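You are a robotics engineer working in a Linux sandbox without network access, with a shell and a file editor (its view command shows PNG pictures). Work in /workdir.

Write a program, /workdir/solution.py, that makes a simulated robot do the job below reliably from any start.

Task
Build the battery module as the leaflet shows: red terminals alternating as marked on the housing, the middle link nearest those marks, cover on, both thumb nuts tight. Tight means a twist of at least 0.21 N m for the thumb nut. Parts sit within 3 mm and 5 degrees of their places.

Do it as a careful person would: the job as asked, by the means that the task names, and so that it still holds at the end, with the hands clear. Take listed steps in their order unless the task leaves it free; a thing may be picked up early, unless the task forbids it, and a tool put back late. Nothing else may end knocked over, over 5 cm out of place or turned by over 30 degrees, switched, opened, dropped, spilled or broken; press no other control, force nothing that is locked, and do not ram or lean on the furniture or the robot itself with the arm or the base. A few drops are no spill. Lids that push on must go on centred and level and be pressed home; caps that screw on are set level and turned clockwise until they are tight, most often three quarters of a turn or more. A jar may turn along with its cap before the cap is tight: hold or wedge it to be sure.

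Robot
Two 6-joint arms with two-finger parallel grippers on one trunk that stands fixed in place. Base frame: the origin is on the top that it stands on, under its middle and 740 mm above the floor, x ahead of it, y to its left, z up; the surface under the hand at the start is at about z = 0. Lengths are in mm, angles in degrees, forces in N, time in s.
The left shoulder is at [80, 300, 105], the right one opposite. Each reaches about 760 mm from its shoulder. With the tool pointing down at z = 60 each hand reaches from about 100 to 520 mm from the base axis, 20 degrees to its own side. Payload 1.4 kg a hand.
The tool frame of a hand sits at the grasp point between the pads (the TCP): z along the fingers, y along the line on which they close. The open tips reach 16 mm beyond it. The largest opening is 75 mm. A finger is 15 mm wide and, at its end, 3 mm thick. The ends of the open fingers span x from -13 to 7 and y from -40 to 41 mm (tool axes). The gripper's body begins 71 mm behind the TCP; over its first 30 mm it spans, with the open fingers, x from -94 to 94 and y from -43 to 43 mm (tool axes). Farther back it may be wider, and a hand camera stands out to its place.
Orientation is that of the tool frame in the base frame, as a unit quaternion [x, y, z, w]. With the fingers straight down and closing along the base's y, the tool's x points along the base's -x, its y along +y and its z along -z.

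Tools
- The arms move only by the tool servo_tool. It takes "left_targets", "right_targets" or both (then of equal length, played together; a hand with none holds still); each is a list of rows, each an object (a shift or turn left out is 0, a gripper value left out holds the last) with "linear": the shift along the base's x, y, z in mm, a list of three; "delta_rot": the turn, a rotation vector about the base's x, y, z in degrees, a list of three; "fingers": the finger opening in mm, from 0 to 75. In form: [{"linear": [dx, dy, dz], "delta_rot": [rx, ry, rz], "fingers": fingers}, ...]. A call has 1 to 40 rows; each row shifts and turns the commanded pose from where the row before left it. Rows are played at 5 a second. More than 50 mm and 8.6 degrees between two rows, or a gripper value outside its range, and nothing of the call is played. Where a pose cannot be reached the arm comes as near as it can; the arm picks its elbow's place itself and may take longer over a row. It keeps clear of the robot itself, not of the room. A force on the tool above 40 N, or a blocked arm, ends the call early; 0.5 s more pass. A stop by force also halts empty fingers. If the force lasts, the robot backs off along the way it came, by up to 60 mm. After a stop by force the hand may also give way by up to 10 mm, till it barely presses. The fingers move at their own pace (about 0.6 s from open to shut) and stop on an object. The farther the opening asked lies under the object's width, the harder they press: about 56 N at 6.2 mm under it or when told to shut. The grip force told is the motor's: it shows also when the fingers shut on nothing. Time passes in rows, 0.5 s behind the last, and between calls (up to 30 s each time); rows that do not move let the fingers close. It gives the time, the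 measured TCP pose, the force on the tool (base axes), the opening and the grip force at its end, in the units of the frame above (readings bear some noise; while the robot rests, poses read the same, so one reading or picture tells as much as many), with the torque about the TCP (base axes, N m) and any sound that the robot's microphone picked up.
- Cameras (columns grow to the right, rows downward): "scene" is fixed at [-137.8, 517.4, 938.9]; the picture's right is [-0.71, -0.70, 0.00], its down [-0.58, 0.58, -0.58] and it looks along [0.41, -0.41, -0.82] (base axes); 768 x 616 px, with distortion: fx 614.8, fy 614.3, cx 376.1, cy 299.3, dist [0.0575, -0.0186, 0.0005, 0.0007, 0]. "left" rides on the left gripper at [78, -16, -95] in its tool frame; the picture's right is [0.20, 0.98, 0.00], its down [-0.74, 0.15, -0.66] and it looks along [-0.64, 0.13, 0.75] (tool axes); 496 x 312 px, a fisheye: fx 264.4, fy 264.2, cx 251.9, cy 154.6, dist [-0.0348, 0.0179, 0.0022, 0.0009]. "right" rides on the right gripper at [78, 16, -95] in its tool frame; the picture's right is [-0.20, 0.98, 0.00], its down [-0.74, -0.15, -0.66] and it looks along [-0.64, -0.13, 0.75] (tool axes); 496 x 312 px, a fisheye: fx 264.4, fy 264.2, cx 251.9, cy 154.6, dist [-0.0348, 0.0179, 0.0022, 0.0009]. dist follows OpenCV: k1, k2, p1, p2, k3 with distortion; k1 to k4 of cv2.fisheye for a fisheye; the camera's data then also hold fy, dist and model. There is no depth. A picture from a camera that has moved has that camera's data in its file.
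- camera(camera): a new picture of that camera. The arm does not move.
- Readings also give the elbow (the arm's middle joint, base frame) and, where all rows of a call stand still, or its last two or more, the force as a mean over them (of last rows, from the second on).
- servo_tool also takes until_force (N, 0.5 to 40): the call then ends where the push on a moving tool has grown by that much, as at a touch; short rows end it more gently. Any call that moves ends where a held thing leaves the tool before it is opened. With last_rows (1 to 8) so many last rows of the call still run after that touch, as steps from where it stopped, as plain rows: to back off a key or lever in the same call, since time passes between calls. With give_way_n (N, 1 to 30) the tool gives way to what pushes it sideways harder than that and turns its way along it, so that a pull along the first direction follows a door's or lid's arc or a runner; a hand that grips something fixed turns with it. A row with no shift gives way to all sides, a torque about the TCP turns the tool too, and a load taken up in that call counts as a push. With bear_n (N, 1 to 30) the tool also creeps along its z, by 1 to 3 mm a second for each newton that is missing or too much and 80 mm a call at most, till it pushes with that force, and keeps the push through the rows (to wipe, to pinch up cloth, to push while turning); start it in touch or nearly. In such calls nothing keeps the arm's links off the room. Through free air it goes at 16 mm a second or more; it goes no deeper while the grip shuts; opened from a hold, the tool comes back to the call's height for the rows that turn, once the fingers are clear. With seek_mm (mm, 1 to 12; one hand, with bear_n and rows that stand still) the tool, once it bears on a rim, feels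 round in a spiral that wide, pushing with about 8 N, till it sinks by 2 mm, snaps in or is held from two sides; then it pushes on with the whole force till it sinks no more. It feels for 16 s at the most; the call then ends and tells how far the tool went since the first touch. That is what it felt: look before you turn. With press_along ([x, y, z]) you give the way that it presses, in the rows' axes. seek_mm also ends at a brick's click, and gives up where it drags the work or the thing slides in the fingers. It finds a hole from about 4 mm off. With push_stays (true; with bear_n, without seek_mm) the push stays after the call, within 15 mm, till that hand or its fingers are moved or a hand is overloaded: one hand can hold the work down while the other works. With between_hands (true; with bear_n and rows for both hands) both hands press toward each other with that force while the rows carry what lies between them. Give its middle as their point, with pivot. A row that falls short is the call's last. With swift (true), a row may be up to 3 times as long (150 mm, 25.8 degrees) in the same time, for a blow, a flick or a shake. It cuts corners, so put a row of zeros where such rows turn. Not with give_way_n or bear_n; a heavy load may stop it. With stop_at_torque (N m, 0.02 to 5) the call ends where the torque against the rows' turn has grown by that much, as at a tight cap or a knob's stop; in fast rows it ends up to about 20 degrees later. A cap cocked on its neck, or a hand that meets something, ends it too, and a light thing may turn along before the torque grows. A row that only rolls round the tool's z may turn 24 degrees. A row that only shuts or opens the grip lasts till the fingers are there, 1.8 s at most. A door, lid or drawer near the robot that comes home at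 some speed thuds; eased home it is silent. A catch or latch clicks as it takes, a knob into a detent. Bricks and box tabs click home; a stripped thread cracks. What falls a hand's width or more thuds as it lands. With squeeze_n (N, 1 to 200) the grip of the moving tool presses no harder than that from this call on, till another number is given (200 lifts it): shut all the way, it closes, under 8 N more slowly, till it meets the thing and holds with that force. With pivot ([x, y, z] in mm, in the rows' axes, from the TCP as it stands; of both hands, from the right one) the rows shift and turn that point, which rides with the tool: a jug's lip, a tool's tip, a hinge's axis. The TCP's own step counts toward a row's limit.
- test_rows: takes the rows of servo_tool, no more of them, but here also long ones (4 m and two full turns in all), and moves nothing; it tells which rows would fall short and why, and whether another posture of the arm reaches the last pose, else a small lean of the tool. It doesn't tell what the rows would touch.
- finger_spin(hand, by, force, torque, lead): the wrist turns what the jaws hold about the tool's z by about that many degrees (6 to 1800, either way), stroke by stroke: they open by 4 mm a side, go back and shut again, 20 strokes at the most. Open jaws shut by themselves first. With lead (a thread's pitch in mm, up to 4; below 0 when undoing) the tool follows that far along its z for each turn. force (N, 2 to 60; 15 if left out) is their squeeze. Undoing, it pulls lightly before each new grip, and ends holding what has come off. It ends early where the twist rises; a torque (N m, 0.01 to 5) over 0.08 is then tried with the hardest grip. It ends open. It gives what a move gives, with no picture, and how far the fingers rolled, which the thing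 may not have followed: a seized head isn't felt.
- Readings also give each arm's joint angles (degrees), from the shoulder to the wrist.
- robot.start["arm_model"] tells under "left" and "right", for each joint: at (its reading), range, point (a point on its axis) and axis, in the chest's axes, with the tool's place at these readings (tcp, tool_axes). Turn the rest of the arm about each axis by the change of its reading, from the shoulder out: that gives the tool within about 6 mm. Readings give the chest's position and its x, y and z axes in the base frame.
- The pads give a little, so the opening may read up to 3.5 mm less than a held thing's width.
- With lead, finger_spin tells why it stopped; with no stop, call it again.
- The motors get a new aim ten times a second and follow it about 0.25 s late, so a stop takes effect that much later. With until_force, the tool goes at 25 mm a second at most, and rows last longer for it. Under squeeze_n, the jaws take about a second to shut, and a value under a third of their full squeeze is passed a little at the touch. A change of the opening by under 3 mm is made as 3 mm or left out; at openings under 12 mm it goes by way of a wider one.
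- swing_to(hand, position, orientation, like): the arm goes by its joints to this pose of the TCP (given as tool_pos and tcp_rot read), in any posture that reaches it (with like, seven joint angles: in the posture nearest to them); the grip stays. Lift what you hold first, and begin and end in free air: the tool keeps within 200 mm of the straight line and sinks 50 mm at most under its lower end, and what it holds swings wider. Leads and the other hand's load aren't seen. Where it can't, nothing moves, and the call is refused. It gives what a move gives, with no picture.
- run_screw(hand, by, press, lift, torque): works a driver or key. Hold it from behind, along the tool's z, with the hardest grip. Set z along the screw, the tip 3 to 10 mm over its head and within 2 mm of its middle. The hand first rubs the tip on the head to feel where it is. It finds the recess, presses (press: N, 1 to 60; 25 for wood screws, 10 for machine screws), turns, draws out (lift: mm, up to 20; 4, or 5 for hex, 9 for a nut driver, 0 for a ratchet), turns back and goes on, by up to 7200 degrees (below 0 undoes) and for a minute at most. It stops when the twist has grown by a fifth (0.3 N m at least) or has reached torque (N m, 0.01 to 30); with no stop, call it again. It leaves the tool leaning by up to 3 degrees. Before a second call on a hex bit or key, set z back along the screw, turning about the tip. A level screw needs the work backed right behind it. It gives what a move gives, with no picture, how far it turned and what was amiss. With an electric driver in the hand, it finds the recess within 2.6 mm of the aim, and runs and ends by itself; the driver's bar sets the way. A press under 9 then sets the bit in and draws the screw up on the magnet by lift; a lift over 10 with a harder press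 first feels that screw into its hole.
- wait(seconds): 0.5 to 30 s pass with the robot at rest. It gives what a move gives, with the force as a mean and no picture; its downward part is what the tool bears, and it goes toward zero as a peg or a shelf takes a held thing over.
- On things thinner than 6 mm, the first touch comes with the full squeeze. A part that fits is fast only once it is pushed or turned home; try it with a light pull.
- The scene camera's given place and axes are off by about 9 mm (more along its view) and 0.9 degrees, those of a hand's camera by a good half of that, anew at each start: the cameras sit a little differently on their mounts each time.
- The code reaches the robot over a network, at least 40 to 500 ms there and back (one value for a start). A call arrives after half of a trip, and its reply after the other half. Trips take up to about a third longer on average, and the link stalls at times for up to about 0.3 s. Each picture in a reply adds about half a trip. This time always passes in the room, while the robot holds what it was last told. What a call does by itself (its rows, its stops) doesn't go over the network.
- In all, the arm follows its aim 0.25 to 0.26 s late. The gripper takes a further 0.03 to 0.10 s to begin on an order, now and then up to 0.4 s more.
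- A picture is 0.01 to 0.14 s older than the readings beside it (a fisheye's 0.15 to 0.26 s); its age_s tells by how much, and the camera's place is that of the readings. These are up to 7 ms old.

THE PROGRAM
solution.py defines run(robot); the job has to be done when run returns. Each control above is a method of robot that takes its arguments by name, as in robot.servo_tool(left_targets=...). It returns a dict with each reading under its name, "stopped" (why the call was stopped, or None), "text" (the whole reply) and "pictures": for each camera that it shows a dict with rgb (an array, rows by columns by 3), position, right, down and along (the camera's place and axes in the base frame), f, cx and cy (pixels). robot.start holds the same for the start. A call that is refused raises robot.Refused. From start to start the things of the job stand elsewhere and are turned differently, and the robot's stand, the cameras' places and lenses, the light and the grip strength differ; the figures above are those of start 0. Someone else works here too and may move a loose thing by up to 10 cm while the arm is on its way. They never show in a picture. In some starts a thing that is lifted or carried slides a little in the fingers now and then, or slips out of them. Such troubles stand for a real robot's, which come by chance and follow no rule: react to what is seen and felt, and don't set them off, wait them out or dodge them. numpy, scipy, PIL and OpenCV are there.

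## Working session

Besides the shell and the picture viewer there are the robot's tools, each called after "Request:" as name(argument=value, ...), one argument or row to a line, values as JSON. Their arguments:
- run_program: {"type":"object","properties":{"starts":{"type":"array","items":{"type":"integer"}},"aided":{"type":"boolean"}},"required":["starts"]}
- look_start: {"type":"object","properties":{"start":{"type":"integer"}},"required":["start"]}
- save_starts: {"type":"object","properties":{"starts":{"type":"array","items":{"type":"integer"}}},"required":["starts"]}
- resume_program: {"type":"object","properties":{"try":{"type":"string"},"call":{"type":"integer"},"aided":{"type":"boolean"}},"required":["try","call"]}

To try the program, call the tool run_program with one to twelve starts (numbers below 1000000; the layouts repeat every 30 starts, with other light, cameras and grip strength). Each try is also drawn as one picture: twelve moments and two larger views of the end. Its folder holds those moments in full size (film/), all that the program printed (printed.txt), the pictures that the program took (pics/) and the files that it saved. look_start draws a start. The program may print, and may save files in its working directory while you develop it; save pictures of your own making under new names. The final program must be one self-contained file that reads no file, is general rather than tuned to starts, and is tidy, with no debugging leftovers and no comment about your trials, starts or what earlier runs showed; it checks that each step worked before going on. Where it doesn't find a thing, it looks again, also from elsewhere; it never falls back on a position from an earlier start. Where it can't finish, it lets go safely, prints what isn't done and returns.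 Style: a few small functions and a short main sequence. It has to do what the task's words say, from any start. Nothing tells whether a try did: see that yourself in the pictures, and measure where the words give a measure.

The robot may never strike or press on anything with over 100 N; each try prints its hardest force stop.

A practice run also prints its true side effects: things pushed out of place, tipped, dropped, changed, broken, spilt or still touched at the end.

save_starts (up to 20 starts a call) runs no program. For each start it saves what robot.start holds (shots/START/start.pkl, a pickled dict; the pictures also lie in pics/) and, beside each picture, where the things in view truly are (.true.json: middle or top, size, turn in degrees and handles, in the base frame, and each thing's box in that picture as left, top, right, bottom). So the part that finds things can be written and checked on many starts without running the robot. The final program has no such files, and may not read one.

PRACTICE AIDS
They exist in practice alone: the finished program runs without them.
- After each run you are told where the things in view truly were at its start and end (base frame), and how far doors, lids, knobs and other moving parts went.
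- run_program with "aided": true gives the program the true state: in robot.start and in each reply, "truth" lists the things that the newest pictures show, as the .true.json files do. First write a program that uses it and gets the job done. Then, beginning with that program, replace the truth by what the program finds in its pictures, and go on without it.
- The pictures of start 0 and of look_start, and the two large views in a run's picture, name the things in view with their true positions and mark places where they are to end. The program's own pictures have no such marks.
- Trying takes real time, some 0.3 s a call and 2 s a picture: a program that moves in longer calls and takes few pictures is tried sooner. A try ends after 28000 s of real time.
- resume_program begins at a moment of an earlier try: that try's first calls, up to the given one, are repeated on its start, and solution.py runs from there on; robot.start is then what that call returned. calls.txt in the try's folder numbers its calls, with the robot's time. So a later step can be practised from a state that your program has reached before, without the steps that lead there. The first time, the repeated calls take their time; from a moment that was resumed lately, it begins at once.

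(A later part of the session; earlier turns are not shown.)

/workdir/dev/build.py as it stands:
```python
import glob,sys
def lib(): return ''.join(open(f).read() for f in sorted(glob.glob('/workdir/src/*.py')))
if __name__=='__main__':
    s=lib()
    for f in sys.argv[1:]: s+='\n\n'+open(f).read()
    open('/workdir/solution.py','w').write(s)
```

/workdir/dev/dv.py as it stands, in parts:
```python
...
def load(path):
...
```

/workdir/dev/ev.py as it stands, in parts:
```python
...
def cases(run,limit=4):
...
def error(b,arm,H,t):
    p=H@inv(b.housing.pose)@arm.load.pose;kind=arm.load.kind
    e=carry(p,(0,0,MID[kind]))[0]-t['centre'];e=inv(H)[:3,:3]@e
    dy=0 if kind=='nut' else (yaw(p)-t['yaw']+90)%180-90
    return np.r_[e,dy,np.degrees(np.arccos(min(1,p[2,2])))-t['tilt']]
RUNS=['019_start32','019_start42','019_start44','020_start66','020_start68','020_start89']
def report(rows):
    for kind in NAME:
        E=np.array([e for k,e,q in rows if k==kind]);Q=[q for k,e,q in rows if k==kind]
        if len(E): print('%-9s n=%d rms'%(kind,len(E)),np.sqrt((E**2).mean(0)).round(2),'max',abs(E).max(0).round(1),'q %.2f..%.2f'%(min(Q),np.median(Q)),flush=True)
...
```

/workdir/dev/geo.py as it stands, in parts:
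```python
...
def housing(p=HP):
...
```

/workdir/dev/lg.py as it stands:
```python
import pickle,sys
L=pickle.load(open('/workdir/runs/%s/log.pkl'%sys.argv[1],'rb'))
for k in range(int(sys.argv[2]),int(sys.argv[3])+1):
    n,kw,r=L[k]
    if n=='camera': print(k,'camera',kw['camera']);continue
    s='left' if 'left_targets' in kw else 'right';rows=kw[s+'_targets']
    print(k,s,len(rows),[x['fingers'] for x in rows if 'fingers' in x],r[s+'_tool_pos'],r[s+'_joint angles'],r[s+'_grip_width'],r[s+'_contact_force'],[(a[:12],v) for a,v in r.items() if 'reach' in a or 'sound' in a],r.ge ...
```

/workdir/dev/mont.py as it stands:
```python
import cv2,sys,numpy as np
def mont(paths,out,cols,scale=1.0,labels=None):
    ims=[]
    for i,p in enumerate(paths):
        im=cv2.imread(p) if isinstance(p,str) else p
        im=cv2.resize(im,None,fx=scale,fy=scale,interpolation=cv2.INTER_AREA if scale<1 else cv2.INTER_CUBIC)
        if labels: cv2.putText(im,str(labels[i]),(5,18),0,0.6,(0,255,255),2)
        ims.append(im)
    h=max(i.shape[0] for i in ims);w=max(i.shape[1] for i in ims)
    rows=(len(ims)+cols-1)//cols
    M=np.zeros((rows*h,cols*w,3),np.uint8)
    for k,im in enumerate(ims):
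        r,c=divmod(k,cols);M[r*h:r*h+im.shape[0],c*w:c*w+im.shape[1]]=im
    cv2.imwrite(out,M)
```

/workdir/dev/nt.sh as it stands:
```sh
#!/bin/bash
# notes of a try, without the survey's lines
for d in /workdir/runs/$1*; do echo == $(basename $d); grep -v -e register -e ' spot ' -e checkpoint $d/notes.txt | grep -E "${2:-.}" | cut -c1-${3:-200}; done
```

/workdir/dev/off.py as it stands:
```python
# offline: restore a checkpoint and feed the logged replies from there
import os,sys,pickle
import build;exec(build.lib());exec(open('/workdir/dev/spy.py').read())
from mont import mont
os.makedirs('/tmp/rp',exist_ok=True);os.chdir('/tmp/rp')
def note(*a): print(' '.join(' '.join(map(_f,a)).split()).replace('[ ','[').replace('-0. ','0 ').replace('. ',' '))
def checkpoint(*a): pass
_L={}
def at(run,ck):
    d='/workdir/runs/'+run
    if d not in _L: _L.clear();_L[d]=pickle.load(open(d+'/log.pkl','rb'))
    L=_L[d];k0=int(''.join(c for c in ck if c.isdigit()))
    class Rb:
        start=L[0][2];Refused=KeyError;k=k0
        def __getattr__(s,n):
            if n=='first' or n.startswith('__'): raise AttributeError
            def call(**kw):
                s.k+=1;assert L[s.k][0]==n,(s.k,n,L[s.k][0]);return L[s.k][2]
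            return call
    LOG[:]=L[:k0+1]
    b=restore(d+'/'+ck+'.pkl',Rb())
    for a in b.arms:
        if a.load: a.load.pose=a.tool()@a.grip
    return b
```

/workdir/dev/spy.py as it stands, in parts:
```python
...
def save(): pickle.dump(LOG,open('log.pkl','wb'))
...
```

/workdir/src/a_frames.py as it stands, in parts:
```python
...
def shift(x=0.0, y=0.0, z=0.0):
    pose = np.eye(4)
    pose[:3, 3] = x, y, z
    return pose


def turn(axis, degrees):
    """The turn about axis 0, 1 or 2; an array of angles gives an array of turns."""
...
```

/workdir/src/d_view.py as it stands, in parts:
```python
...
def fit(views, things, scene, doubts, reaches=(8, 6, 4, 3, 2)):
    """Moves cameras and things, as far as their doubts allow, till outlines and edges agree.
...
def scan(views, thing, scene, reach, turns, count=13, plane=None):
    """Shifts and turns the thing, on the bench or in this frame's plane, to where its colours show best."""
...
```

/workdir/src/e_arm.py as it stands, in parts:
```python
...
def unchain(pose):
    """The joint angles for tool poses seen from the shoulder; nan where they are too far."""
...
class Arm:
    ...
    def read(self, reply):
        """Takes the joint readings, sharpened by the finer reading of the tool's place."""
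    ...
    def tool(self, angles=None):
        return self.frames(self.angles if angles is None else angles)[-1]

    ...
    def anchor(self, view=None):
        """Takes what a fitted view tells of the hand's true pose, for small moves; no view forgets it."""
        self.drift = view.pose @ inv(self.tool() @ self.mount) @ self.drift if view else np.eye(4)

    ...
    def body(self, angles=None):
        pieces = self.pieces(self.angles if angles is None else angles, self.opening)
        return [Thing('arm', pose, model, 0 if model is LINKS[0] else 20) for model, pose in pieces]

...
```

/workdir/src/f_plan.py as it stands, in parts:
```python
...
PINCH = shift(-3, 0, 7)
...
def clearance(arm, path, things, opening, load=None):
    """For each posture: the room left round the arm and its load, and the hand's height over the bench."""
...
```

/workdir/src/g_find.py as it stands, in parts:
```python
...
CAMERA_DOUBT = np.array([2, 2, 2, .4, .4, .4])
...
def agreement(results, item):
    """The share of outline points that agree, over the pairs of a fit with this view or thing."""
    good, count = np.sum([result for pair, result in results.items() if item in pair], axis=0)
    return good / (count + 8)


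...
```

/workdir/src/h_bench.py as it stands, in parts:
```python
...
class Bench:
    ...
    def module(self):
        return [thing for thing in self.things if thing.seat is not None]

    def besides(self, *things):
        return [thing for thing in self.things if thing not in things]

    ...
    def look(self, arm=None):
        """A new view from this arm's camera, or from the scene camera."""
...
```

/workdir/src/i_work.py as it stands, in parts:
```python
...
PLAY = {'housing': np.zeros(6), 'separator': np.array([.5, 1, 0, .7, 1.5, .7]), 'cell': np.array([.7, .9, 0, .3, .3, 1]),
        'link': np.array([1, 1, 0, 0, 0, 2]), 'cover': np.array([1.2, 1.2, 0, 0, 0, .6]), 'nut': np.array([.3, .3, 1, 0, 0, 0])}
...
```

```bash
cd /workdir/dev; export OMP_NUM_THREADS=1 OPENBLAS_NUM_THREADS=1
cat > ev0.py <<'E'
# errors of the nominal grip with the hand anchored on the module only
import off
off.note=off.show=lambda *a:None
from ev import *
rows=[]
for run in RUNS:
    for k,b,arm,nominal,prev,H,t in cases(run,2):
        views=[b.look(arm),b.look(arm.other)];part=arm.load;others=b.besides(part);module=[x for x in b.module() if x is not part]
        for x in module: x.pose=x.seat
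        doubts={**{x:PLAY[x.kind] for x in module},**dict.fromkeys(views,CAMERA_DOUBT)}
        fit(views,module,others+[part],doubts,(10,8,5,3))
        arm.anchor(views[0]);part.pose=arm.tool()@nominal
        e=error(b,arm,H,t);rows.append((part.kind,e,0))
        et=inv(H@inv(b.housing.pose)@arm.tool())[:3,:3]@H[:3,:3]@e[:3]
        print(run[4:],k,part.kind,'tool-frame',et.round(1),'yaw,tilt',e[3:].round(1),'true tilt',t['tilt'])
report(rows)
E
timeout 550 python3 ev0.py > /tmp/ev0.txt 2>&1; cut -c1-110 /tmp/ev0.txt | awk 'NR%1==0' | head -150
```

```text
start32 38 separator tool-frame [0.3 0.2 2.4] yaw,tilt [-0.1 -0.1] true tilt 1
start32 61 separator tool-frame [ 0.4 -0.4 -1.1] yaw,tilt [-0.2  0.3] true tilt 0
start32 85 separator tool-frame [ 0.1  0.5 -0.9] yaw,tilt [-0.2 -0.3] true tilt 1
start32 112 cell tool-frame [ 0.  -0.1 -0.7] yaw,tilt [ 0.1 -0.4] true tilt 1
start32 115 cell tool-frame [-0.4 -0.2 -0.4] yaw,tilt [-0.   0.3] true tilt 0
start32 143 cell tool-frame [-3.7 -0.  -4.3] yaw,tilt [-0.3 -2.3] true tilt 3
start32 148 cell tool-frame [-4.1 -0.1 -2.8] yaw,tilt [0.3 1.9] true tilt 0
start32 177 cell tool-frame [-0.3  0.6 -2.2] yaw,tilt [ 0.3 -0.6] true tilt 1
start32 180 cell tool-frame [-1.8 -0.6 -0.6] yaw,tilt [ 0.2 -0.3] true tilt 1
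start32 212 cell tool-frame [-3.8  0.2 -3.8] yaw,tilt [ 0.1 -0.3] true tilt 1
start32 217 cell tool-frame [-4.7  0.1 -4.4] yaw,tilt [0.2 0.4] true tilt 0
start32 251 link tool-frame [-0.1  0.  -0.8] yaw,tilt [ 0.8 -0.5] true tilt 1
start32 256 link tool-frame [ 0.2  0.3 -0.6] yaw,tilt [0.1 0.4] true tilt 3
start32 279 link tool-frame [-0.9 -0.1 -2. ] yaw,tilt [-0.2 -0.6] true tilt 1
start32 302 link tool-frame [-1.2  0.3  0.5] yaw,tilt [ 1.1 -0.8] true tilt 1
start32 327 cover tool-frame [-1.3 -0.3 -0.6] yaw,tilt [0.1 0.1] true tilt 1
start32 354 nut tool-frame [ 1.5  0.4 -0.5] yaw,tilt [0.  0.3] true tilt 0
start42 41 separator tool-frame [ 0.8 -0.3 -1.9] yaw,tilt [ 0.1 -0.4] true tilt 1
start42 71 separator tool-frame [-0.6 -0.  -1. ] yaw,tilt [ 0.4 -0.7] true tilt 1
start42 101 separator tool-frame [-15.8  -0.2  13. ] yaw,tilt [-0.   0.3] true tilt 0
start42 104 separator tool-frame [-15.8   0.4  12.7] yaw,tilt [0.7 0.2] true tilt 1
start42 132 cell tool-frame [ 0.5 -0.2 -1.2] yaw,tilt [-0.2  0.2] true tilt 1
start42 135 cell tool-frame [-0.1 -0.7  0.6] yaw,tilt [-0.3  0.8] true tilt 0
start42 160 cell tool-frame [-0.4 -1.3 -0.5] yaw,tilt [ 0.4 -0.6] true tilt 1
start42 164 cell tool-frame [-1.   0.   0.7] yaw,tilt [ 0.4 -0.3] true tilt 2
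start42 216 cell tool-frame [-7.4 -3.2 -6.2] yaw,tilt [ 0.1 -3.6] true tilt 4
start42 222 cell tool-frame [-8.2 -2.  -6.8] yaw,tilt [-0.1 -0.3] true tilt 7
start42 261 cell tool-frame [ 3.   0.3 -1.1] yaw,tilt [-1.2 -0.3] true tilt 1
start42 264 cell tool-frame [0.1 0.  0.1] yaw,tilt [-0.5  1. ] true tilt 0
start42 320 cell tool-frame [-1.2  1.3 -2.6] yaw,tilt [-0.4 -0.4] true tilt 1
start42 324 cell tool-frame [ 1.1  1.7 -4. ] yaw,tilt [-0.5  0.5] true tilt 0
start42 343 cell tool-frame [-1.8 -0.3 -0. ] yaw,tilt [-0.5 -0.1] true tilt 1
start42 347 cell tool-frame [-0.7 -0.  -0.4] yaw,tilt [-0.   0.4] true tilt 0
start42 393 link tool-frame [-0.1  0.5 -1.3] yaw,tilt [-0.  -0.4] true tilt 1
start42 418 link tool-frame [-1.3 -0.4  2. ] yaw,tilt [ 0.3 -0.4] true tilt 1
start42 422 link tool-frame [-1.6 -0.9  1.4] yaw,tilt [-0.5  0.3] true tilt 0
start42 455 link tool-frame [-0.   0.2  0. ] yaw,tilt [ 0.2 -0.3] true tilt 1
start42 477 cover tool-frame [-1.6 -0.3 -1. ] yaw,tilt [ 0.4 -0.6] true tilt 1
start42 499 nut tool-frame [ 1.6  0.9 -2.3] yaw,tilt [0. 0.] true tilt 1
start42 624 nut tool-frame [ 2.3  0.4 -0.4] yaw,tilt [ 0.  -0.1] true tilt 1
start44 36 separator tool-frame [-1.  -0.2  0.3] yaw,tilt [ 0.1 -0.4] true tilt 1
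start44 58 separator tool-frame [ 0.9  0.3 -0.3] yaw,tilt [-0.   0.2] true tilt 0
start44 84 separator tool-frame [ -2.5  -0.4 -11.5] yaw,tilt [ 0.  -0.2] true tilt 1
start44 90 separator tool-frame [ -2.7   0.6 -11.8] yaw,tilt [0.1 0.3] true tilt 1
start44 119 cell tool-frame [ -7.2  -0.3 -11.2] yaw,tilt [-0.1 -0.3] true tilt 1
start44 124 cell tool-frame [ -7.4  -0.3 -11.2] yaw,tilt [-0.  -0.6] true tilt 1
start44 152 cell tool-frame [-1.6  0.7 -2.4] yaw,tilt [0.1 0.2] true tilt 1
start44 156 cell tool-frame [-1.7 -0.3 -3.3] yaw,tilt [0.5 0.2] true tilt 0
start44 182 cell tool-frame [ 0.3 -0.4  2.1] yaw,tilt [-0.2 -0.4] true tilt 1
start44 186 cell tool-frame [0.8 0.1 1.2] yaw,tilt [-0.8 -0.2] true tilt 1
start44 211 cell tool-frame [ 2.6  1.3 -2.5] yaw,tilt [-0.   0.5] true tilt 0
start44 230 cell tool-frame [-2.   0.1 -0.2] yaw,tilt [-0.  -0.5] true tilt 1
start44 234 cell tool-frame [-1.1 -0.1 -0.1] yaw,tilt [-0.3  0.5] true tilt 0
start44 266 link tool-frame [-0.1  0.5  0.9] yaw,tilt [-0.2  0.5] true tilt 0
start44 290 link tool-frame [ 0.1 -0.8  3.5] yaw,tilt [-0.2  0.5] true tilt 0
start44 316 link tool-frame [-0.8 -0.1  0.7] yaw,tilt [0.1 0.6] true tilt 0
start44 339 cover tool-frame [-6.   0.6 -2.5] yaw,tilt [-0.1 -0.6] true tilt 1
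start44 343 cover tool-frame [-4.1  0.7 -3.9] yaw,tilt [0.4 0.1] true tilt 1
start44 377 nut tool-frame [ 2.9  0.3 -0.4] yaw,tilt [ 0.  -0.8] true tilt 1
start44 380 nut tool-frame [ 2.6 -0.5 -0.8] yaw,tilt [ 0.  -0.1] true tilt 2
start44 516 nut tool-frame [ 1.1  1.1 -1.9] yaw,tilt [ 0.  -0.3] true tilt 1
start66 45 separator tool-frame [-0.7  0.8 -0.7] yaw,tilt [ 0.1 -0.9] true tilt 1
start66 69 separator tool-frame [0.9 0.3 1.1] yaw,tilt [-0.4  0.6] true tilt 0
start66 92 separator tool-frame [-4.9  0.9 -7.8] yaw,tilt [-0.1 -0.8] true tilt 1
start66 96 separator tool-frame [-5.1  0.3 -8.8] yaw,tilt [-0.2  1. ] true tilt 0
start66 122 cell tool-frame [-0.3  1.2  0.8] yaw,tilt [0.1 0.4] true tilt 1
start66 126 cell tool-frame [-0.4  0.8  0.4] yaw,tilt [-0.4 -0.1] true tilt 1
start66 157 cell tool-frame [ 1.   1.4 -2.4] yaw,tilt [-0.6 -0. ] true tilt 1
start66 163 cell tool-frame [ 1.6  2.1 -3.2] yaw,tilt [-0.  -0.6] true tilt 1
start66 181 cell tool-frame [-1.1 -0.6 -4.4] yaw,tilt [ 0.1 -0.2] true tilt 1
start66 186 cell tool-frame [-0.6  0.2 -4.5] yaw,tilt [-0.2  1.4] true tilt 0
start66 215 cell tool-frame [1.6 1.  1. ] yaw,tilt [-1.   0.5] true tilt 0
start66 235 cell tool-frame [ 1.1  0.3 -1.6] yaw,tilt [ 0.1 -0. ] true tilt 1
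start66 239 cell tool-frame [ 0.8  0.4 -1.1] yaw,tilt [0.6 0. ] true tilt 1
start66 269 cell tool-frame [-0.7 -0.6 -1.4] yaw,tilt [-0.9 -1.4] true tilt 2
start66 315 cell tool-frame [-3.6  1.5 -6.9] yaw,tilt [ 0.1 -0.1] true tilt 1
start66 318 cell tool-frame [-4.   1.5 -6.8] yaw,tilt [0.  0.5] true tilt 0
start66 440 link tool-frame [ 0.   0.7 -0.5] yaw,tilt [-1.  -0.1] true tilt 1
start66 464 link tool-frame [0.2 0.1 0.4] yaw,tilt [ 0.3 -0.5] true tilt 1
start66 489 link tool-frame [-1.1  0.5  1.1] yaw,tilt [0.2 0.3] true tilt 0
start66 512 cover tool-frame [0.7 0.5 0.7] yaw,tilt [-0.   0.2] true tilt 1
start66 542 nut tool-frame [-5.5  1.4 -3.1] yaw,tilt [ 0.  -3.9] true tilt 5
start66 546 nut tool-frame [-5.1  1.1 -2.7] yaw,tilt [0. 1.] true tilt 1
start68 44 separator tool-frame [0.1 0.3 1.1] yaw,tilt [0.3 0.2] true tilt 0
start68 69 separator tool-frame [-0.1  0.2 -1.8] yaw,tilt [-0.1 -0.2] true tilt 1
start68 97 separator tool-frame [-0.9  0.3  2.8] yaw,tilt [ 0.2 -0.1] true tilt 1
start68 100 separator tool-frame [-0.8  0.7  3.1] yaw,tilt [ 0.  -0.2] true tilt 1
start68 138 cell tool-frame [0.2 0.7 0. ] yaw,tilt [-0.1 -0.2] true tilt 1
start68 143 cell tool-frame [-0.1  0.7 -1. ] yaw,tilt [-0.4  0.1] true tilt 0
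start68 234 cell tool-frame [-0.8  0.1 -1.2] yaw,tilt [-0.2 -0.6] true tilt 2
start68 238 cell tool-frame [-0.4 -0.9 -1.4] yaw,tilt [-0.1  0.7] true tilt 0
start68 377 cell tool-frame [-0.2  0.3 -4.1] yaw,tilt [ 0.3 -1.3] true tilt 2
start68 382 cell tool-frame [-0.8  0.3 -4.8] yaw,tilt [-0.1 -0.1] true tilt 1
start68 399 cell tool-frame [1.  0.6 0.2] yaw,tilt [-0.2  0.2] true tilt 1
start68 402 cell tool-frame [ 0.4 -0.4  0.1] yaw,tilt [-0.1  0.4] true tilt 1
start68 430 cell tool-frame [-1.1  0.  -1.3] yaw,tilt [-0.4 -0.7] true tilt 1
start68 448 cell tool-frame [1.8 1.2 1.8] yaw,tilt [ 0.2 -0.1] true tilt 1
start68 451 cell tool-frame [-2.   0.9 -3.8] yaw,tilt [0.1 0.1] true tilt 1
start68 710 cell tool-frame [-4.1 -0.4 -5.6] yaw,tilt [-0.1  0.2] true tilt 1
start68 716 cell tool-frame [-1.6  0.6 -3.5] yaw,tilt [-0.1  0.9] true tilt 0
start68 748 link tool-frame [-4.5  0.4 -6.4] yaw,tilt [ 0.3 -0.8] true tilt 1
start68 752 link tool-frame [-4.7  0.8 -5.5] yaw,tilt [ 0.9 -0.7] true tilt 3
start68 778 link tool-frame [ 0.8  0.1 -3.3] yaw,tilt [ 0.2 -0.7] true tilt 1
start68 784 link tool-frame [ 0.5  0.3 -3.6] yaw,tilt [ 0.2 -0.7] true tilt 2
start68 822 link tool-frame [-0.2  0.6  0.1] yaw,tilt [-0.3 -0.2] true tilt 1
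start68 846 cover tool-frame [ 0.8  0.8 -0.8] yaw,tilt [-0.1  0.7] true tilt 0
start68 849 cover tool-frame [ 1.   0.9 -0.8] yaw,tilt [-0.1 -0.3] true tilt 7
start68 1017 nut tool-frame [ 2.4  0.2 -1.3] yaw,tilt [0.  0.5] true tilt 0
start68 1021 nut tool-frame [ 2.7  0.8 -2.2] yaw,tilt [0.  0.7] true tilt 1
start68 1202 nut tool-frame [ 1.5  0.8 -0.7] yaw,tilt [0.  0.6] true tilt 0
start89 38 separator tool-frame [-1.2  0.1 -5.3] yaw,tilt [0.1 0.5] true tilt 0
start89 63 separator tool-frame [-2.4  0.3 -3.8] yaw,tilt [ 0.1 -0.5] true tilt 1
start89 90 separator tool-frame [-1.6  0.5 -1.1] yaw,tilt [ 0.  -0.7] true tilt 1
start89 111 cell tool-frame [0.  0.3 0.3] yaw,tilt [0.1 0.3] true tilt 1
start89 115 cell tool-frame [-0.3  0.7  0.4] yaw,tilt [-0.5  0.2] true tilt 0
start89 141 cell tool-frame [ 0.1  0.3 -1.3] yaw,tilt [ 0.  -0.6] true tilt 2
start89 144 cell tool-frame [ 0.4  1.  -2. ] yaw,tilt [-0.1  0.6] true tilt 0
separator n=22 rms [0.45 6.27 4.93 0.24 0.47] max [ 0.9 20.5 11.9  0.7  1. ] q 0.00..0.00
cell      n=58 rms [1.11 0.91 4.27 0.37 0.8 ] max [ 3.1  3.5 13.5  1.2  3.6] q 0.00..0.00
link      n=19 rms [0.92 0.9  2.79 0.49 0.52] max [2.1 2.1 7.7 1.1 0.8] q 0.00..0.00
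cover     n=7 rms [1.87 0.93 2.83 0.21 0.45] max [4.3 1.3 5.3 0.4 0.7] q 0.00..0.00
nut       n=11 rms [1.86 1.81 2.43 0.   1.3 ] max [3.2 3.3 5.6 0.  3.9] q 0.00..0.00
```

```bash
cd /workdir/dev; export OMP_NUM_THREADS=1 OPENBLAS_NUM_THREADS=1
cat > ev2.py <<'E'
import off,sys
off.note=off.show=lambda *a:None
from ev import *
def measure2(bench,arm,part,nominal,P):
    views = [bench.look(arm), bench.look(arm.other)]
    others = bench.besides(part)
    module = [thing for thing in bench.module() if thing is not part]
    for thing in module: thing.pose = thing.seat
    closing=abs(inv(nominal)[:3,1])
    doubts = {part: np.r_[P['t']-(P['t']-P['tc'])*closing,P['r']+(P['rc']-P['r'])*closing], **{thing: PLAY[thing.kind] for thing in module}, **dict.fromkeys(views, CAMERA_DOUBT)}
    fit(views, module, others + [part], doubts, (10, 8, 5, 3))
    for view in views: view.arm.anchor(view)
    slide=(arm.grip@inv(nominal)@PINCH-PINCH)[:3,3]*(1,0,1)
    part.pose=arm.tool()@shift(*slide)@nominal
    items=views+module+[part];poses=[i.pose for i in items];found=[]
    for reach in P['reach']:
        for i,p in zip(items,poses): i.pose=p
        scan(views,part,others,reach,[0],2*reach+1 if reach<8 else reach+1,arm.tool()@PINCH@turn(0,90))
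        results=fit(views,module+[part],others+[part],doubts,(6,4,3,2,2))
        found.append((agreement(results,part)-reach/600,reach,[i.pose for i in items]))
    q,reach,poses=max(found,key=lambda x:x[0])
    for i,p in zip(items,poses): i.pose=p
    for view in views: view.arm.anchor(view)
    return q,reach
P=dict(t=3,tc=.8,r=.15,rc=1.,reach=(4,24))
P.update(eval('dict(%s)'%sys.argv[1]))
rows=[];last=None
for run in RUNS:
    for k,b,arm,nominal,prev,H,t in cases(run,3):
        arm.grip=prev[0]
        q,reach=measure2(b,arm,arm.load,nominal,P);prev[0]=inv(arm.tool())@arm.load.pose
        e=error(b,arm,H,t);rows.append((arm.load.kind,e,q))
        if abs(e[:2]).max()>1.8 or abs(e[3:]).max()>1.5 or q<.35: print(run[4:],k,arm.load.kind,e.round(1),'q%.2f'%q,reach,'true tilt',t['tilt'],flush=True)
report(rows)
E
(timeout 570 python3 ev2.py "" > /tmp/e1.txt 2>&1 &  timeout 570 python3 ev2.py "rc=.4,r=.1,tc=.5" > /tmp/e2.txt 2>&1; wait); cat /tmp/e1.txt; echo; cat /tmp/e2.txt
```

```text
start42 216 cell [ 3.2 -0.8 -1.3  0.1 -3.6] q0.34 24 true tilt 4
start42 222 cell [ 2.  -0.8 -0.3 -0.1 -0.3] q0.36 4 true tilt 7
start42 229 cell [7.4 0.3 1.9 0.9 0.2] q0.29 4 true tilt 9
start42 324 cell [-2.8  0.3  0.8 -0.5  0.3] q0.58 4 true tilt 0
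start44 211 cell [-2.9 -1.1  1.7 -0.   0.5] q0.62 4 true tilt 0
start66 318 cell [-1.8  0.2  0.4  0.1  0.4] q0.56 4 true tilt 0
start66 542 nut [-3.5 -0.8 -0.1  0.  -2.7] q0.53 4 true tilt 5
start66 546 nut [-3.3 -0.5  0.3  0.   0.4] q0.52 4 true tilt 1
start66 551 nut [-1.8 -0.9 -0.   0.  -1.8] q0.61 4 true tilt 9
separator n=22 rms [0.42 0.4  0.56 0.23 0.28] max [0.8 1.1 1.4 0.7 0.5] q 0.78..0.85
cell      n=77 rms [1.3  0.59 0.82 0.38 0.66] max [7.4 1.7 2.8 1.2 3.6] q 0.29..0.60
link      n=20 rms [0.52 0.49 0.63 0.47 0.73] max [1.  1.2 1.2 1.1 1.4] q 0.47..0.62
cover     n=8 rms [0.64 0.65 0.51 0.18 0.32] max [1.1 1.2 1.1 0.3 0.5] q 0.42..0.49
nut       n=12 rms [1.62 0.81 0.38 0.   1.  ] max [3.5 1.5 1.1 0.  2.7] q 0.49..0.55

start32 143 cell [ 0.2 -0.2 -2.6 -0.3 -2. ] q0.61 4 true tilt 3
start32 148 cell [-0.3  0.  -3.2  0.3  1.6] q0.64 4 true tilt 0
start32 151 cell [-2.1 -0.3 -0.8  0.5  0.7] q0.53 4 true tilt 1
start42 216 cell [ 3.2 -0.8 -1.3  0.1 -3.6] q0.34 24 true tilt 4
start42 222 cell [ 2.  -0.8 -0.3 -0.1 -0.3] q0.37 4 true tilt 7
start42 229 cell [ 7.6  0.4  2.1  0.9 -0.2] q0.30 4 true tilt 9
start42 324 cell [-2.8  0.2  0.8 -0.5  0.4] q0.58 4 true tilt 0
start44 211 cell [-2.8 -1.1  1.7 -0.   0.5] q0.62 4 true tilt 0
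start66 542 nut [-3.1 -0.7  0.2  0.  -3.8] q0.45 4 true tilt 5
start66 546 nut [-2.9 -0.5  0.4  0.   0.9] q0.50 4 true tilt 1
start66 551 nut [-2.4 -0.8 -0.2  0.  -3.1] q0.54 4 true tilt 9
separator n=22 rms [0.43 0.49 0.58 0.23 0.4 ] max [0.8 1.5 1.3 0.7 0.8] q 0.75..0.84
cell      n=77 rms [1.29 0.59 0.88 0.39 0.71] max [7.6 1.7 3.2 1.2 3.6] q 0.30..0.59
link      n=20 rms [0.5  0.48 0.61 0.47 0.56] max [1.  1.1 1.2 1.1 0.8] q 0.46..0.61
cover     n=8 rms [0.65 0.63 0.51 0.19 0.35] max [1.  1.2 1.1 0.3 0.6] q 0.42..0.49
nut       n=12 rms [1.54 0.8  0.42 0.   1.49] max [3.1 1.5 1.2 0.  3.8] q 0.45..0.54
```

```bash
cd /workdir/dev; ./nt.sh 019_start42 '^\[(19[0-9]|2[0-5][0-9]) ' 210; ls ../runs/019_start42/v2[0-3]*; ./nt.sh 020_start66 '^\[(5[3-6][0-9]) ' 210 | head -30; cat mont.py
```

```text
== 019_start42
[197 c523 r537] MOVE cell right (89,90,54) 60 0 17 -12.49 [279.7 296.8 0 0 0 -7.4] [374 79.8 16 0 0 -91.5]
[201 c537 r545] locate cell 0.48 42 [3 -3.7 0 0 0 -0.5] [0.1 0.4 0 0 0 -0.1]
[204 c545 r550] locate cell 0.65 49 [3.8 3.7 0 0 0 -10.5] [0.3 1.3 0.2 -0.1 0 0 ]
[210 c565 r560] gripped 25.50 50.60 [-10.5 0.3 -6.3 0 -1.4 -0.1]
[218 c590 r584] measure cell 0.40 [(44, 108), (15, 35), (51, 119), (203, 287)] [0 17.8 -1.9 8 0 0 ] [-2.2 16.6 -1.7 7 1.4 1.1] [0.8 -0.1 0.1 0 -0.2 -0.2] [-0.3 -0.4 0.1 -0.1 0.1 0 ]
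[218 c590 r585] miss [-1.95 16.68 -3.04 6.83 1 1.24]
[224 c607 r599] measure cell 0.46 [(58, 111), (12, 26), (39, 90), (216, 310)] [0.2 5.1 -3.7 4 -0.1 0.1] [-1.9 0.3 -4.4 1.6 1.1 0.2] [0.4 -0.2 0 -0.1 -0.1 -0.1] [-0.1 0.2 0.1 0 0 -0.1]
[224 c607 r599] miss [-4.09 1.84 0.98 1.96 1.59 0.24]
[224 c607 r599] MISHAP a move is out of reach
[225 c609 r600] MISHAP a place is out of reach
[231 c627 r620] measure cell 0.70 [(82, 110), (0, 0), (37, 53), (172, 205)] [-0.1 -10.6 -2.3 -8 0.2 -0.4] [0 -12.1 -4.1 -8.3 0.7 -0.6] [-0.7 -0.7 -0.4 0 -0.1 -0.1] [-0.5 0.3 0.1 0 0.1 -0.1]
[231 c627 r620] miss [-2.41 -14.41 -4.49 -8.22 2 -0.41]
[237 c644 r638] measure cell 0.67 [(73, 107), (0, 0), (32, 43), (170, 205)] [-0.1 -0.8 0.6 0 0 0 ] [0.7 -0.5 -0.3 -0.8 0 -0.2] [-0.3 0.1 -0.1 0 0 0 ] [0 0.1 0.4 0 0 0 ]
[237 c644 r638] miss [-0.39 -0.77 0.32 -0.81 0.22 -0.25]
[238 c649 r642] lowered -3 [1.6 1.9 0.2 0.6 -0.4 0.1] [0.2 1.5 -0.7]
[239 c651 r642] MISHAP a move is out of reach
[244 c659 r647] MOVE cell right (85,180,42) 60 0 0 -7.97 [235.9 -396.5 1.8 -0.4 -2 -165.3] [374 79.8 16 0 0 -91.5]
[249 c676 r657] locate cell 0.62 109 [1.8 -4.2 0.1 0 0 -2 ] [0 -0.5 0.2 0.1 -0.1 -0.6]
[252 c684 r661] locate cell 0.65 129 [-0.4 0.8 0 0 0 0.4] [0.1 0.5 -0.1 0.1 -0.1 -0.7]
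[255 c693 r666] gripped 55.70 50.90 [-0.2 0.7 0.6 -0.2 -0.1 0.1]
../runs/019_start42/v201_loc.jpg
../runs/019_start42/v204_loc.jpg
../runs/019_start42/v218_mea.jpg
../runs/019_start42/v224_mea.jpg
../runs/019_start42/v231_mea.jpg
../runs/019_start42/v237_mea.jpg
== 020_start66
[532 c1526 r1392] locate nut 0.60 38 [-0.1 -0.6 0 0 0 0 ] [0.1 -1.1 0.3 0.1 0 0 ]
[534 c1530 r1394] locate nut 0.64 46 [0 0.5 0 0 0 0 ] [0 0.1 -0.2 0 0 0 ]
[537 c1539 r1399] gripped 25.10 50.70 [-0.8 -0.6 -1 0.2 -0.1 -0.1]
[544 c1557 r1421] measure nut 0.55 [(25, 36), (1, 7), (4, 9), (178, 265)] [1.8 0.5 -4.8 2.1 -7.7 0 ] [0 1.1 -5.8 -0.1 2.2 0 ] [0.6 0.3 0.1 0.1 0.1 -0.1] [-0.1 0.3 -0.1 0.1 0 0 ]
[544 c1557 r1422] miss [2.61 2.49 -11.7 -0.48 3.23 0.14]
[548 c1567 r1433] measure nut 0.45 [(18, 39), (4, 12), (8, 11), (179, 265)] [1.4 0.4 0.6 2.1 -7.7 0.1] [0.1 0.2 1.1 2.1 -7.4 0.1] [0.3 0.5 0 0 -0.1 0.1] [-0.9 0.3 -0.2 0 0.1 0.1]
[548 c1567 r1433] miss [-0.39 -0.43 1.06 2.07 -7.18 -0.26]
[553 c1580 r1446] measure nut 0.41 [(19, 41), (9, 16), (6, 11), (179, 266)] [3.6 1 0.4 2.1 -7.7 0.1] [1 0.3 0 1.7 -1.4 0.1] [0.1 0.1 -0.1 0 0 0 ] [-0.4 -0.2 -0.4 0 0 0.1]
[553 c1580 r1446] miss [-0.26 -0.88 1.59 1.61 -1.31 0.01]
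[557 c1588 r1454] measure nut 0.57 [(23, 37), (12, 18), (6, 8), (178, 266)] [0.6 0.2 -0.4 -0.5 1.9 -0.1] [-1.8 -0.2 0 -2.7 8.8 -0.1] [0.1 0 -0.5 -0.1 0 0 ] [-0.5 0 -0.2 0 0 0.1]
[557 c1588 r1454] miss [-1.71 -0.38 0.38 -2.8 8.82 -0.28]
[561 c1605 r1472] tap 0 [-0.6 1 15.8 0.1 -0.1 0 ] [0 0 0 0 0 -0.]
[562 c1609 r1476] lowered -1 [1.1 1.2 11 -0.5 -1.5 0.2] [1.1 -1.5 3.5]
[566 c1623 r1492] tap 1 [1.6 -0.3 13.8 0 0.2 0 ] [0 0 0 0 0 -0.]
[567 c1626 r1496] lowered -1 [1 0.6 11.1 -0.5 -1.5 0.2] [2.1 -0.6 3.1]
import cv2,sys,numpy as np
def mont(paths,out,cols,scale=1.0,labels=None):
    ims=[]
    for i,p in enumerate(paths):
        im=cv2.imread(p) if isinstance(p,str) else p
        im=cv2.resize(im,None,fx=scale,fy=scale,interpolation=cv2.INTER_AREA if scale<1 else cv2.INTER_CUBIC)
        if labels: cv2.putText(im,str(labels[i]),(5,18),0,0.6,(0,255,255),2)
        ims.append(im)
    h=max(i.shape[0] for i in ims);w=max(i.shape[1] for i in ims)
    rows=(len(ims)+cols-1)//cols
    M=np.zeros((rows*h,cols*w,3),np.uint8)
    for k,im in enumerate(ims):
        r,c=divmod(k,cols);M[r*h:r*h+im.shape[0],c*w:c*w+im.shape[1]]=im
    cv2.imwrite(out,M)
```

```bash
cd /workdir/dev; python3 -c "
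from mont import mont
d='../runs/019_start42/'
mont([d+'v201_loc.jpg',d+'v204_loc.jpg'],'/tmp/a.jpg',2,.75)
mont([d+'v218_mea.jpg',d+'v231_mea.jpg'],'/tmp/b.jpg',2,.75)"; python3 lg.py 019_start42 197 226 | cut -c1-220
```

```text
197 camera right
198 left 10 [] [439.5, 210.5, 207.3] [-7.1, -2.1, 0.0, 109.0, 37.1, 52.9, 86.2] 74.8 [6.9, 1.9, 3.2] [] 
199 right 2 [48.0] [331.0, 124.5, 204.3] [40.3, 32.4, 0.0, 66.8, 48.0, 42.7, 62.5] 48.1 [-9.1, -6.0, -3.3] [] 
200 right 29 [] [268.9, 239.0, 142.9] [64.8, 31.8, 0.0, 75.0, 19.1, 73.2, -10.6] 48.1 [-4.7, -8.6, -1.7] [] 
201 camera right
202 right 18 [] [272.6, 267.0, 124.4] [65.8, 38.6, 0.0, 68.6, 18.0, 74.3, -9.6] 48.1 [0.7, 1.3, 1.6] [] 
203 right 15 [] [271.0, 265.4, 117.0] [65.9, 38.8, 0.0, 69.3, 18.0, 74.3, -9.7] 48.1 [2.1, 5.2, 2.8] [] 
204 camera right
205 right 17 [] [272.8, 283.8, 100.0] [68.6, 43.5, 0.0, 64.9, 17.5, 84.4, -2.0] 48.1 [0.1, 0.8, -0.7] [] 
206 right 15 [] [275.1, 283.4, 99.0] [68.5, 43.4, 0.0, 65.3, 17.1, 84.9, -1.6] 48.1 [0.8, 1.6, -0.4] [] 
207 right 15 [] [275.0, 282.6, 97.6] [68.5, 43.4, 0.0, 65.5, 17.0, 84.8, -1.7] 48.1 [0.1, -0.3, -1.0] [] 
208 right 15 [] [275.1, 283.4, 99.5] [68.5, 43.4, 0.0, 65.4, 17.0, 84.8, -1.7] 48.1 [1.2, 3.5, -0.7] [] 
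209 right 12 [] [276.9, 289.8, 111.5] [68.5, 43.7, 0.0, 63.2, 17.1, 84.8, -1.7] 48.1 [1.8, 3.6, 1.8] [] 
210 right 2 [0] [276.5, 290.2, 111.7] [68.6, 43.7, 0.0, 63.3, 17.0, 84.8, -1.7] 25.5 [1.1, 3.7, 2.2] [] 
211 right 6 [] [273.8, 282.6, 131.6] [68.6, 43.7, 0.0, 56.9, 26.0, 84.7, -1.7] 25.5 [-4.9, -12.7, -7.0] [] 
212 right 26 [] [361.2, 80.5, 218.9] [61.7, 29.9, 0.0, 53.3, 65.6, 131.5, 49.2] 25.5 [-0.9, 1.3, 1.5] [] 
213 left 16 [] [492.9, 99.6, 192.4] [9.0, 29.8, 0.0, 66.0, 60.5, 54.2, 65.9] 74.8 [-8.0, 0.8, -2.8] [] 
214 right 15 [] [364.4, 82.8, 202.5] [61.8, 29.8, 0.0, 57.7, 61.5, 132.4, 48.9] 25.5 [1.4, 1.4, -3.6] [] 
215 right 16 [] [367.3, 82.2, 211.1] [61.8, 29.2, 0.0, 57.3, 61.0, 133.3, 48.6] 25.5 [0.5, 0.2, -4.7] [] 
216 right 15 [] [367.1, 81.8, 215.8] [61.8, 28.6, 0.0, 57.4, 60.8, 133.5, 48.7] 25.5 [-0.6, 0.1, -4.9] [] 
217 camera right
218 camera left
219 right 16 [] [363.8, 81.9, 235.7] [60.8, 38.8, 0.0, 32.5, 80.2, 129.7, 52.3] 25.5 [-3.5, -7.8, -8.9] [] 
220 right 16 [] [363.8, 84.0, 228.5] [60.9, 39.3, 0.0, 33.3, 79.9, 129.6, 52.6] 25.5 [2.9, 7.6, 2.1] [] 
221 right 15 [] [362.8, 82.9, 225.0] [60.8, 39.1, 0.0, 34.1, 79.8, 128.9, 52.4] 25.5 [-2.5, -5.6, -8.5] [] 
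222 right 15 [] [362.6, 82.8, 225.9] [60.8, 39.1, 0.0, 33.9, 80.0, 128.9, 52.4] 25.5 [0.4, -0.5, -4.5] [] 
223 camera right
224 camera left
225 right 1 [] [362.6, 82.8, 226.0] [60.8, 39.1, 0.0, 33.9, 79.9, 128.9, 52.4] 25.5 [0.3, -0.8, -3.5] [] 
226 right 1 [] [362.6, 82.8, 226.0] [60.8, 39.1, 0.0, 33.9, 79.9, 128.9, 52.4] 25.5 [0.1, -0.9, -4.2] [] 
```

View /tmp/a.jpg

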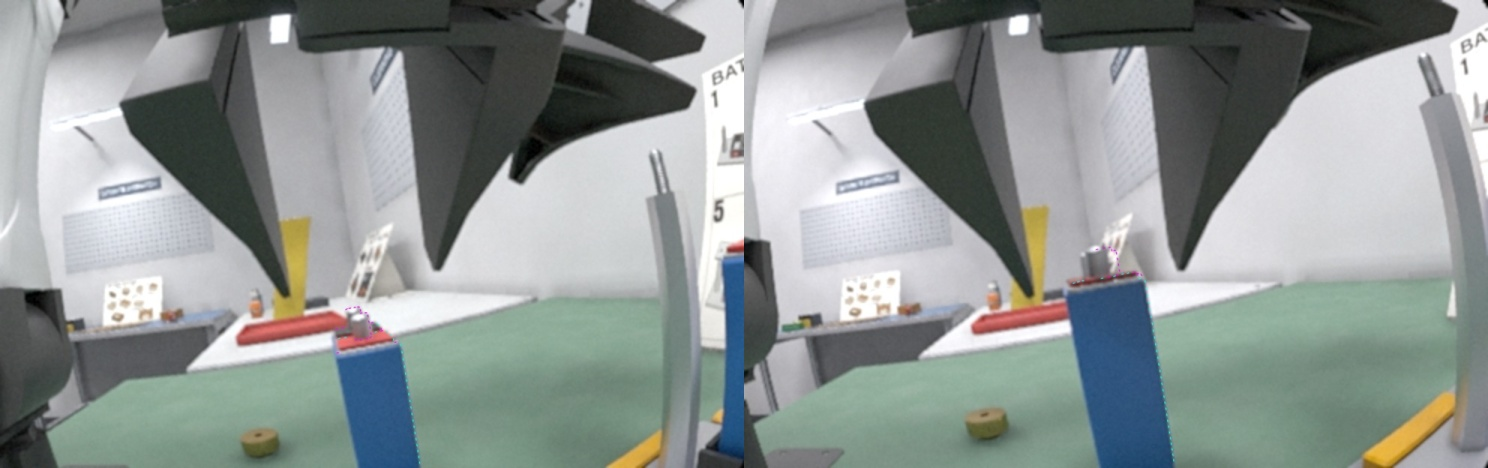

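View /tmp/b.jpg

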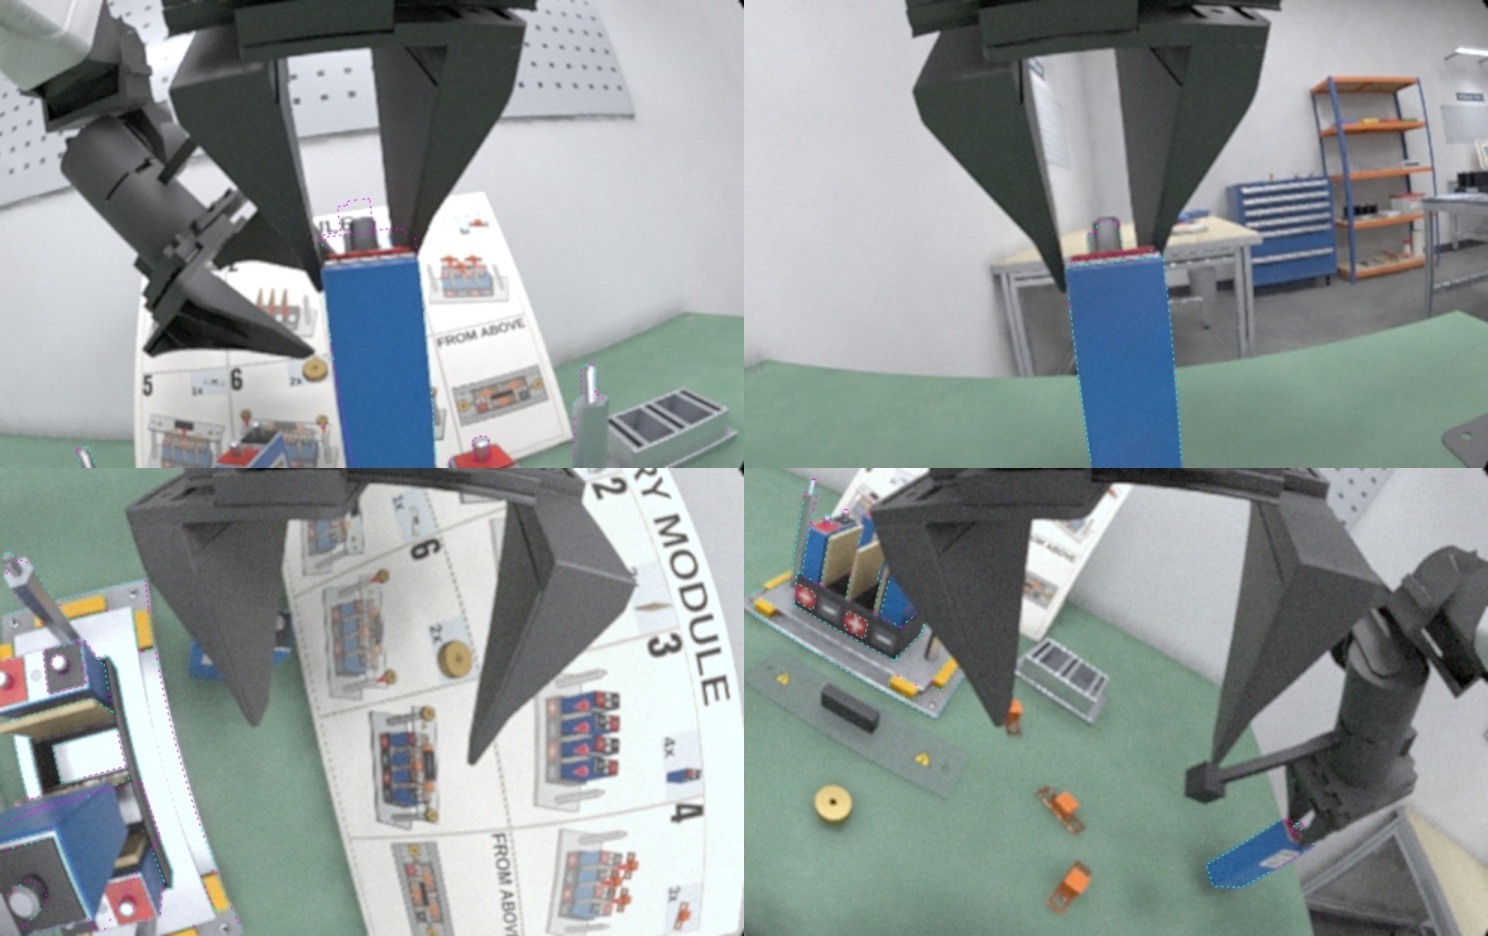

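```bash
cd /workdir/dev; cat > t40.py <<'E'
import off,sys
from off import *
from off import _L
run,ck,side,last=sys.argv[1],sys.argv[2],sys.argv[3],int(sys.argv[4])
b=at(run,ck);L=list(_L.values())[0];arm=[a for a in b.arms if a.side==side][0]
k0=int(''.join(c for c in ck if c.isdigit()));cmd=arm.command.copy();print('bias',arm.bias)
for k in range(k0+1,last+1):
    n,kw,r=L[k]
    if side+'_targets' in kw:
        for row in kw[side+'_targets']:
            cmd[:3,3]+=row.get('linear',[0,0,0]);cmd[:3,:3]=Rotation.from_rotvec(row.get('delta_rot',[0,0,0]),degrees=True).as_matrix()@cmd[:3,:3]
        arm.read(r);c=unchain(inv(arm.base)@cmd)
        rooms={t.kind+str(i):clearance(arm,arm.angles[None],[t],arm.opening)[0][0] for i,t in enumerate(b.things+arm.other.body()) if t is not arm.load}
        print(k,'read',arm.angles.round(1),'cmd-read',(c-arm.angles).round(1),arm.force,min(rooms,key=rooms.get),round(min(rooms.values()),1),r['stopped'])
E
python3 t40.py 019_start42 loc200 right 211; ./nt.sh 020_start68 '^\[(73[0-9]|74[0-9]) ' 200
```

```text
bias [-0.26 -0.65  0.14 -0.13 -0.39 -0.14]
202 read [ 65.8  38.6  68.6  18.  -15.7  -9.6] cmd-read [-0.1 -0.   0.5  0.  -0.4 -0.3] [0.7 1.3 1.6] arm26 0.4 None
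203 read [ 65.9  38.8  69.3  18.  -15.7  -9.7] cmd-read [-0.1  0.2  0.1  0.1 -0.4 -0.2] [2.1 5.2 2.8] arm26 3.7 None
205 read [68.6 43.5 64.9 17.5 -5.6 -2. ] cmd-read [-0.2 -0.4  0.6 -0.4 -0.1  0. ] [ 0.1  0.8 -0.7] arm20 -0.4 None
206 read [68.5 43.4 65.3 17.1 -5.1 -1.6] cmd-read [-0.2 -0.7  0.5 -0.3 -0.3 -0.2] [ 0.8  1.6 -0.4] arm20 0.4 None
207 read [68.5 43.4 65.5 17.  -5.2 -1.7] cmd-read [-0.2 -0.9  0.2 -0.3 -0.4 -0.2] [ 0.1 -0.3 -1. ] arm20 1.5 None
208 read [68.5 43.4 65.4 17.  -5.2 -1.7] cmd-read [-0.1 -1.2  0.2 -0.2 -0.4 -0.2] [ 1.2  3.5 -0.7] arm20 0.5 None
209 read [68.5 43.7 63.2 17.1 -5.2 -1.7] cmd-read [-0.1 -0.   0.3 -0.  -0.4 -0.2] [1.8 3.6 1.8] arm20 -5.1 None
210 read [68.6 43.7 63.3 17.  -5.2 -1.7] cmd-read [-0.2 -0.   0.2  0.1 -0.4 -0.2] [1.1 3.7 2.2] cell17 -7.3 None
211 read [68.6 43.7 56.9 26.  -5.3 -1.7] cmd-read [-0.2  0.  -1.6 -1.6 -0.4 -0.3] [ -4.9 -12.7  -7. ] arm20 -15.7 None
== 020_start68
[731 c2200 r2044] measure cell 0.67 [(46, 64), (49, 90), (48, 68), (274, 361)] [0 0 0 0 0 0.] [0.9 0.8 0.3 0 -0.4 -0.1] [0 0.2 0.4 0 0 -0.1] [0.1 -0.2 -0.2 -0.1 0 0 ]
[731 c2200 r2044] placed 0.67 [0.9 0.8 0.3 0 -0.4 -0.1]
[731 c2200 r2048] MOVE link left (15,90,26) 60 0 0 -6.32 [177.6 -166.7 0 0 0 15.5] [351.7 151.1 114 0 0 91.6]
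[735 c2220 r2062] locate link 0.71 94 [0.8 -0.3 0 0 0 0.1] [0.2 -2.3 1.1 0.3 0.1 0.1]
[737 c2225 r2064] locate link 0.77 105 [-0.2 0.2 0 0 0 0.1] [0 -0.5 0.3 0.1 0 0.1]
[743 c2244 r2074] gripped 16.80 50.80 [-4.2 -0.1 -6 -0.1 -0.7 -0.1]
```

```bash
cd /workdir/dev; export OMP_NUM_THREADS=1 OPENBLAS_NUM_THREADS=1; cat > t41.py <<'E'
import off,sys,glob,re
from off import *
from off import _L
import matplotlib;matplotlib.use('Agg');import matplotlib.pyplot as plt
rows=[]
for run in ['019_start32','019_start42','019_start44','020_start66','020_start68','020_start89']:
    cks={int(re.findall(r'(\d+)\.pkl',f)[0]):f for f in glob.glob('/workdir/runs/%s/*[0-9].pkl'%run)}
    k0=min(cks);b=at(run,os.path.basename(cks[k0])[:-4]);L=list(_L.values())[0]
    cmd={}
    for k in range(k0,len(L)):
        n,kw,r=L[k]
        for arm in b.arms:
            s=arm.side
            if s+'_targets' in kw and s in cmd:
                c=cmd[s];hist=[]
                for row in kw[s+'_targets']:
                    c[:3,3]+=row.get('linear',[0,0,0]);c[:3,:3]=Rotation.from_rotvec(row.get('delta_rot',[0,0,0]),degrees=True).as_matrix()@c[:3,:3]
                    hist.append(unchain(inv(arm.base)@c))
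                before=arm.angles;arm.load=None;arm.read(r)
                if r['stopped'] or any('out of reach' in x for x in r): del cmd[s];continue
                h=np.array(hist)
                if len(h)>=15 and (np.diff(h[-12:,1])[:-1]*np.diff(h[-12:,1])[1:]<0).all():
                    rows.append((len(rows),RUNI if 0 else int(run[-2:])*2+(s=='left'),norm((arm.reading-arm.base)[:2,3]),*(h[-1]-arm.angles),*(arm.angles-before),*(h[-1]-h[0])))
        if k in cks:
            d=pickle.load(open(cks[k],'rb'))
            for arm,x in zip(b.arms,d['arms']): cmd[arm.side]=x['command'].copy()
R=np.array(rows);np.save('/tmp/shake.npy',R)
f,ax=plt.subplots(2,3,figsize=(15,8))
for j in range(6): ax.flat[j].scatter(R[:,2],R[:,3+j],c=np.unique(R[:,1],return_inverse=True)[1],s=8,cmap='tab20');ax.flat[j].set_title('j%d cmd-read'%j);ax.flat[j].grid()
plt.savefig('/tmp/a.png',dpi=95)
E
python3 t41.py; grep -h gripped ../runs/019*/notes.txt ../runs/020*/notes.txt | awk '{print $1,$5,$7,$8,$9}' | tr -d '[]' | awk '{m=sqrt($3*$3+$4*$4+$5*$5); if(m>2.5) print $0, m; n++} END{print n}'
```

```text
138 55.60 -1.9 0.7 -2.3 3.06431
503 26.60 -1 -1.3 -2.6 3.07409
95 3.00 -6.1 -0.8 -5.4 8.18596
210 25.50 -10.5 0.3 -6.3 12.2487
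315 25.80 -0.4 -0.4 -2.5 2.5632
114 55.70 -2.2 0 -3.3 3.96611
285 16.10 1.8 -0.5 2.9 3.44964
177 25.70 -1.9 0.2 -3.4 3.9
311 25.90 -1.2 0.5 -3.1 3.36155
65 3.10 0.3 0.4 -2.5 2.54951
118 25.70 -0.7 -0.2 -2.4 2.50799
743 16.80 -4.2 -0.1 -6 7.32462
773 16.80 -0.1 0.2 -2.8 2.80891
81Traceback (most recent call last):
  File "/workdir/dev/t41.py", line 4, in <module>
    import matplotlib;matplotlib.use('Agg');import matplotlib.pyplot as plt
    ^^^^^^^^^^^^^^^^^
ModuleNotFoundError: No module named 'matplotlib'
```

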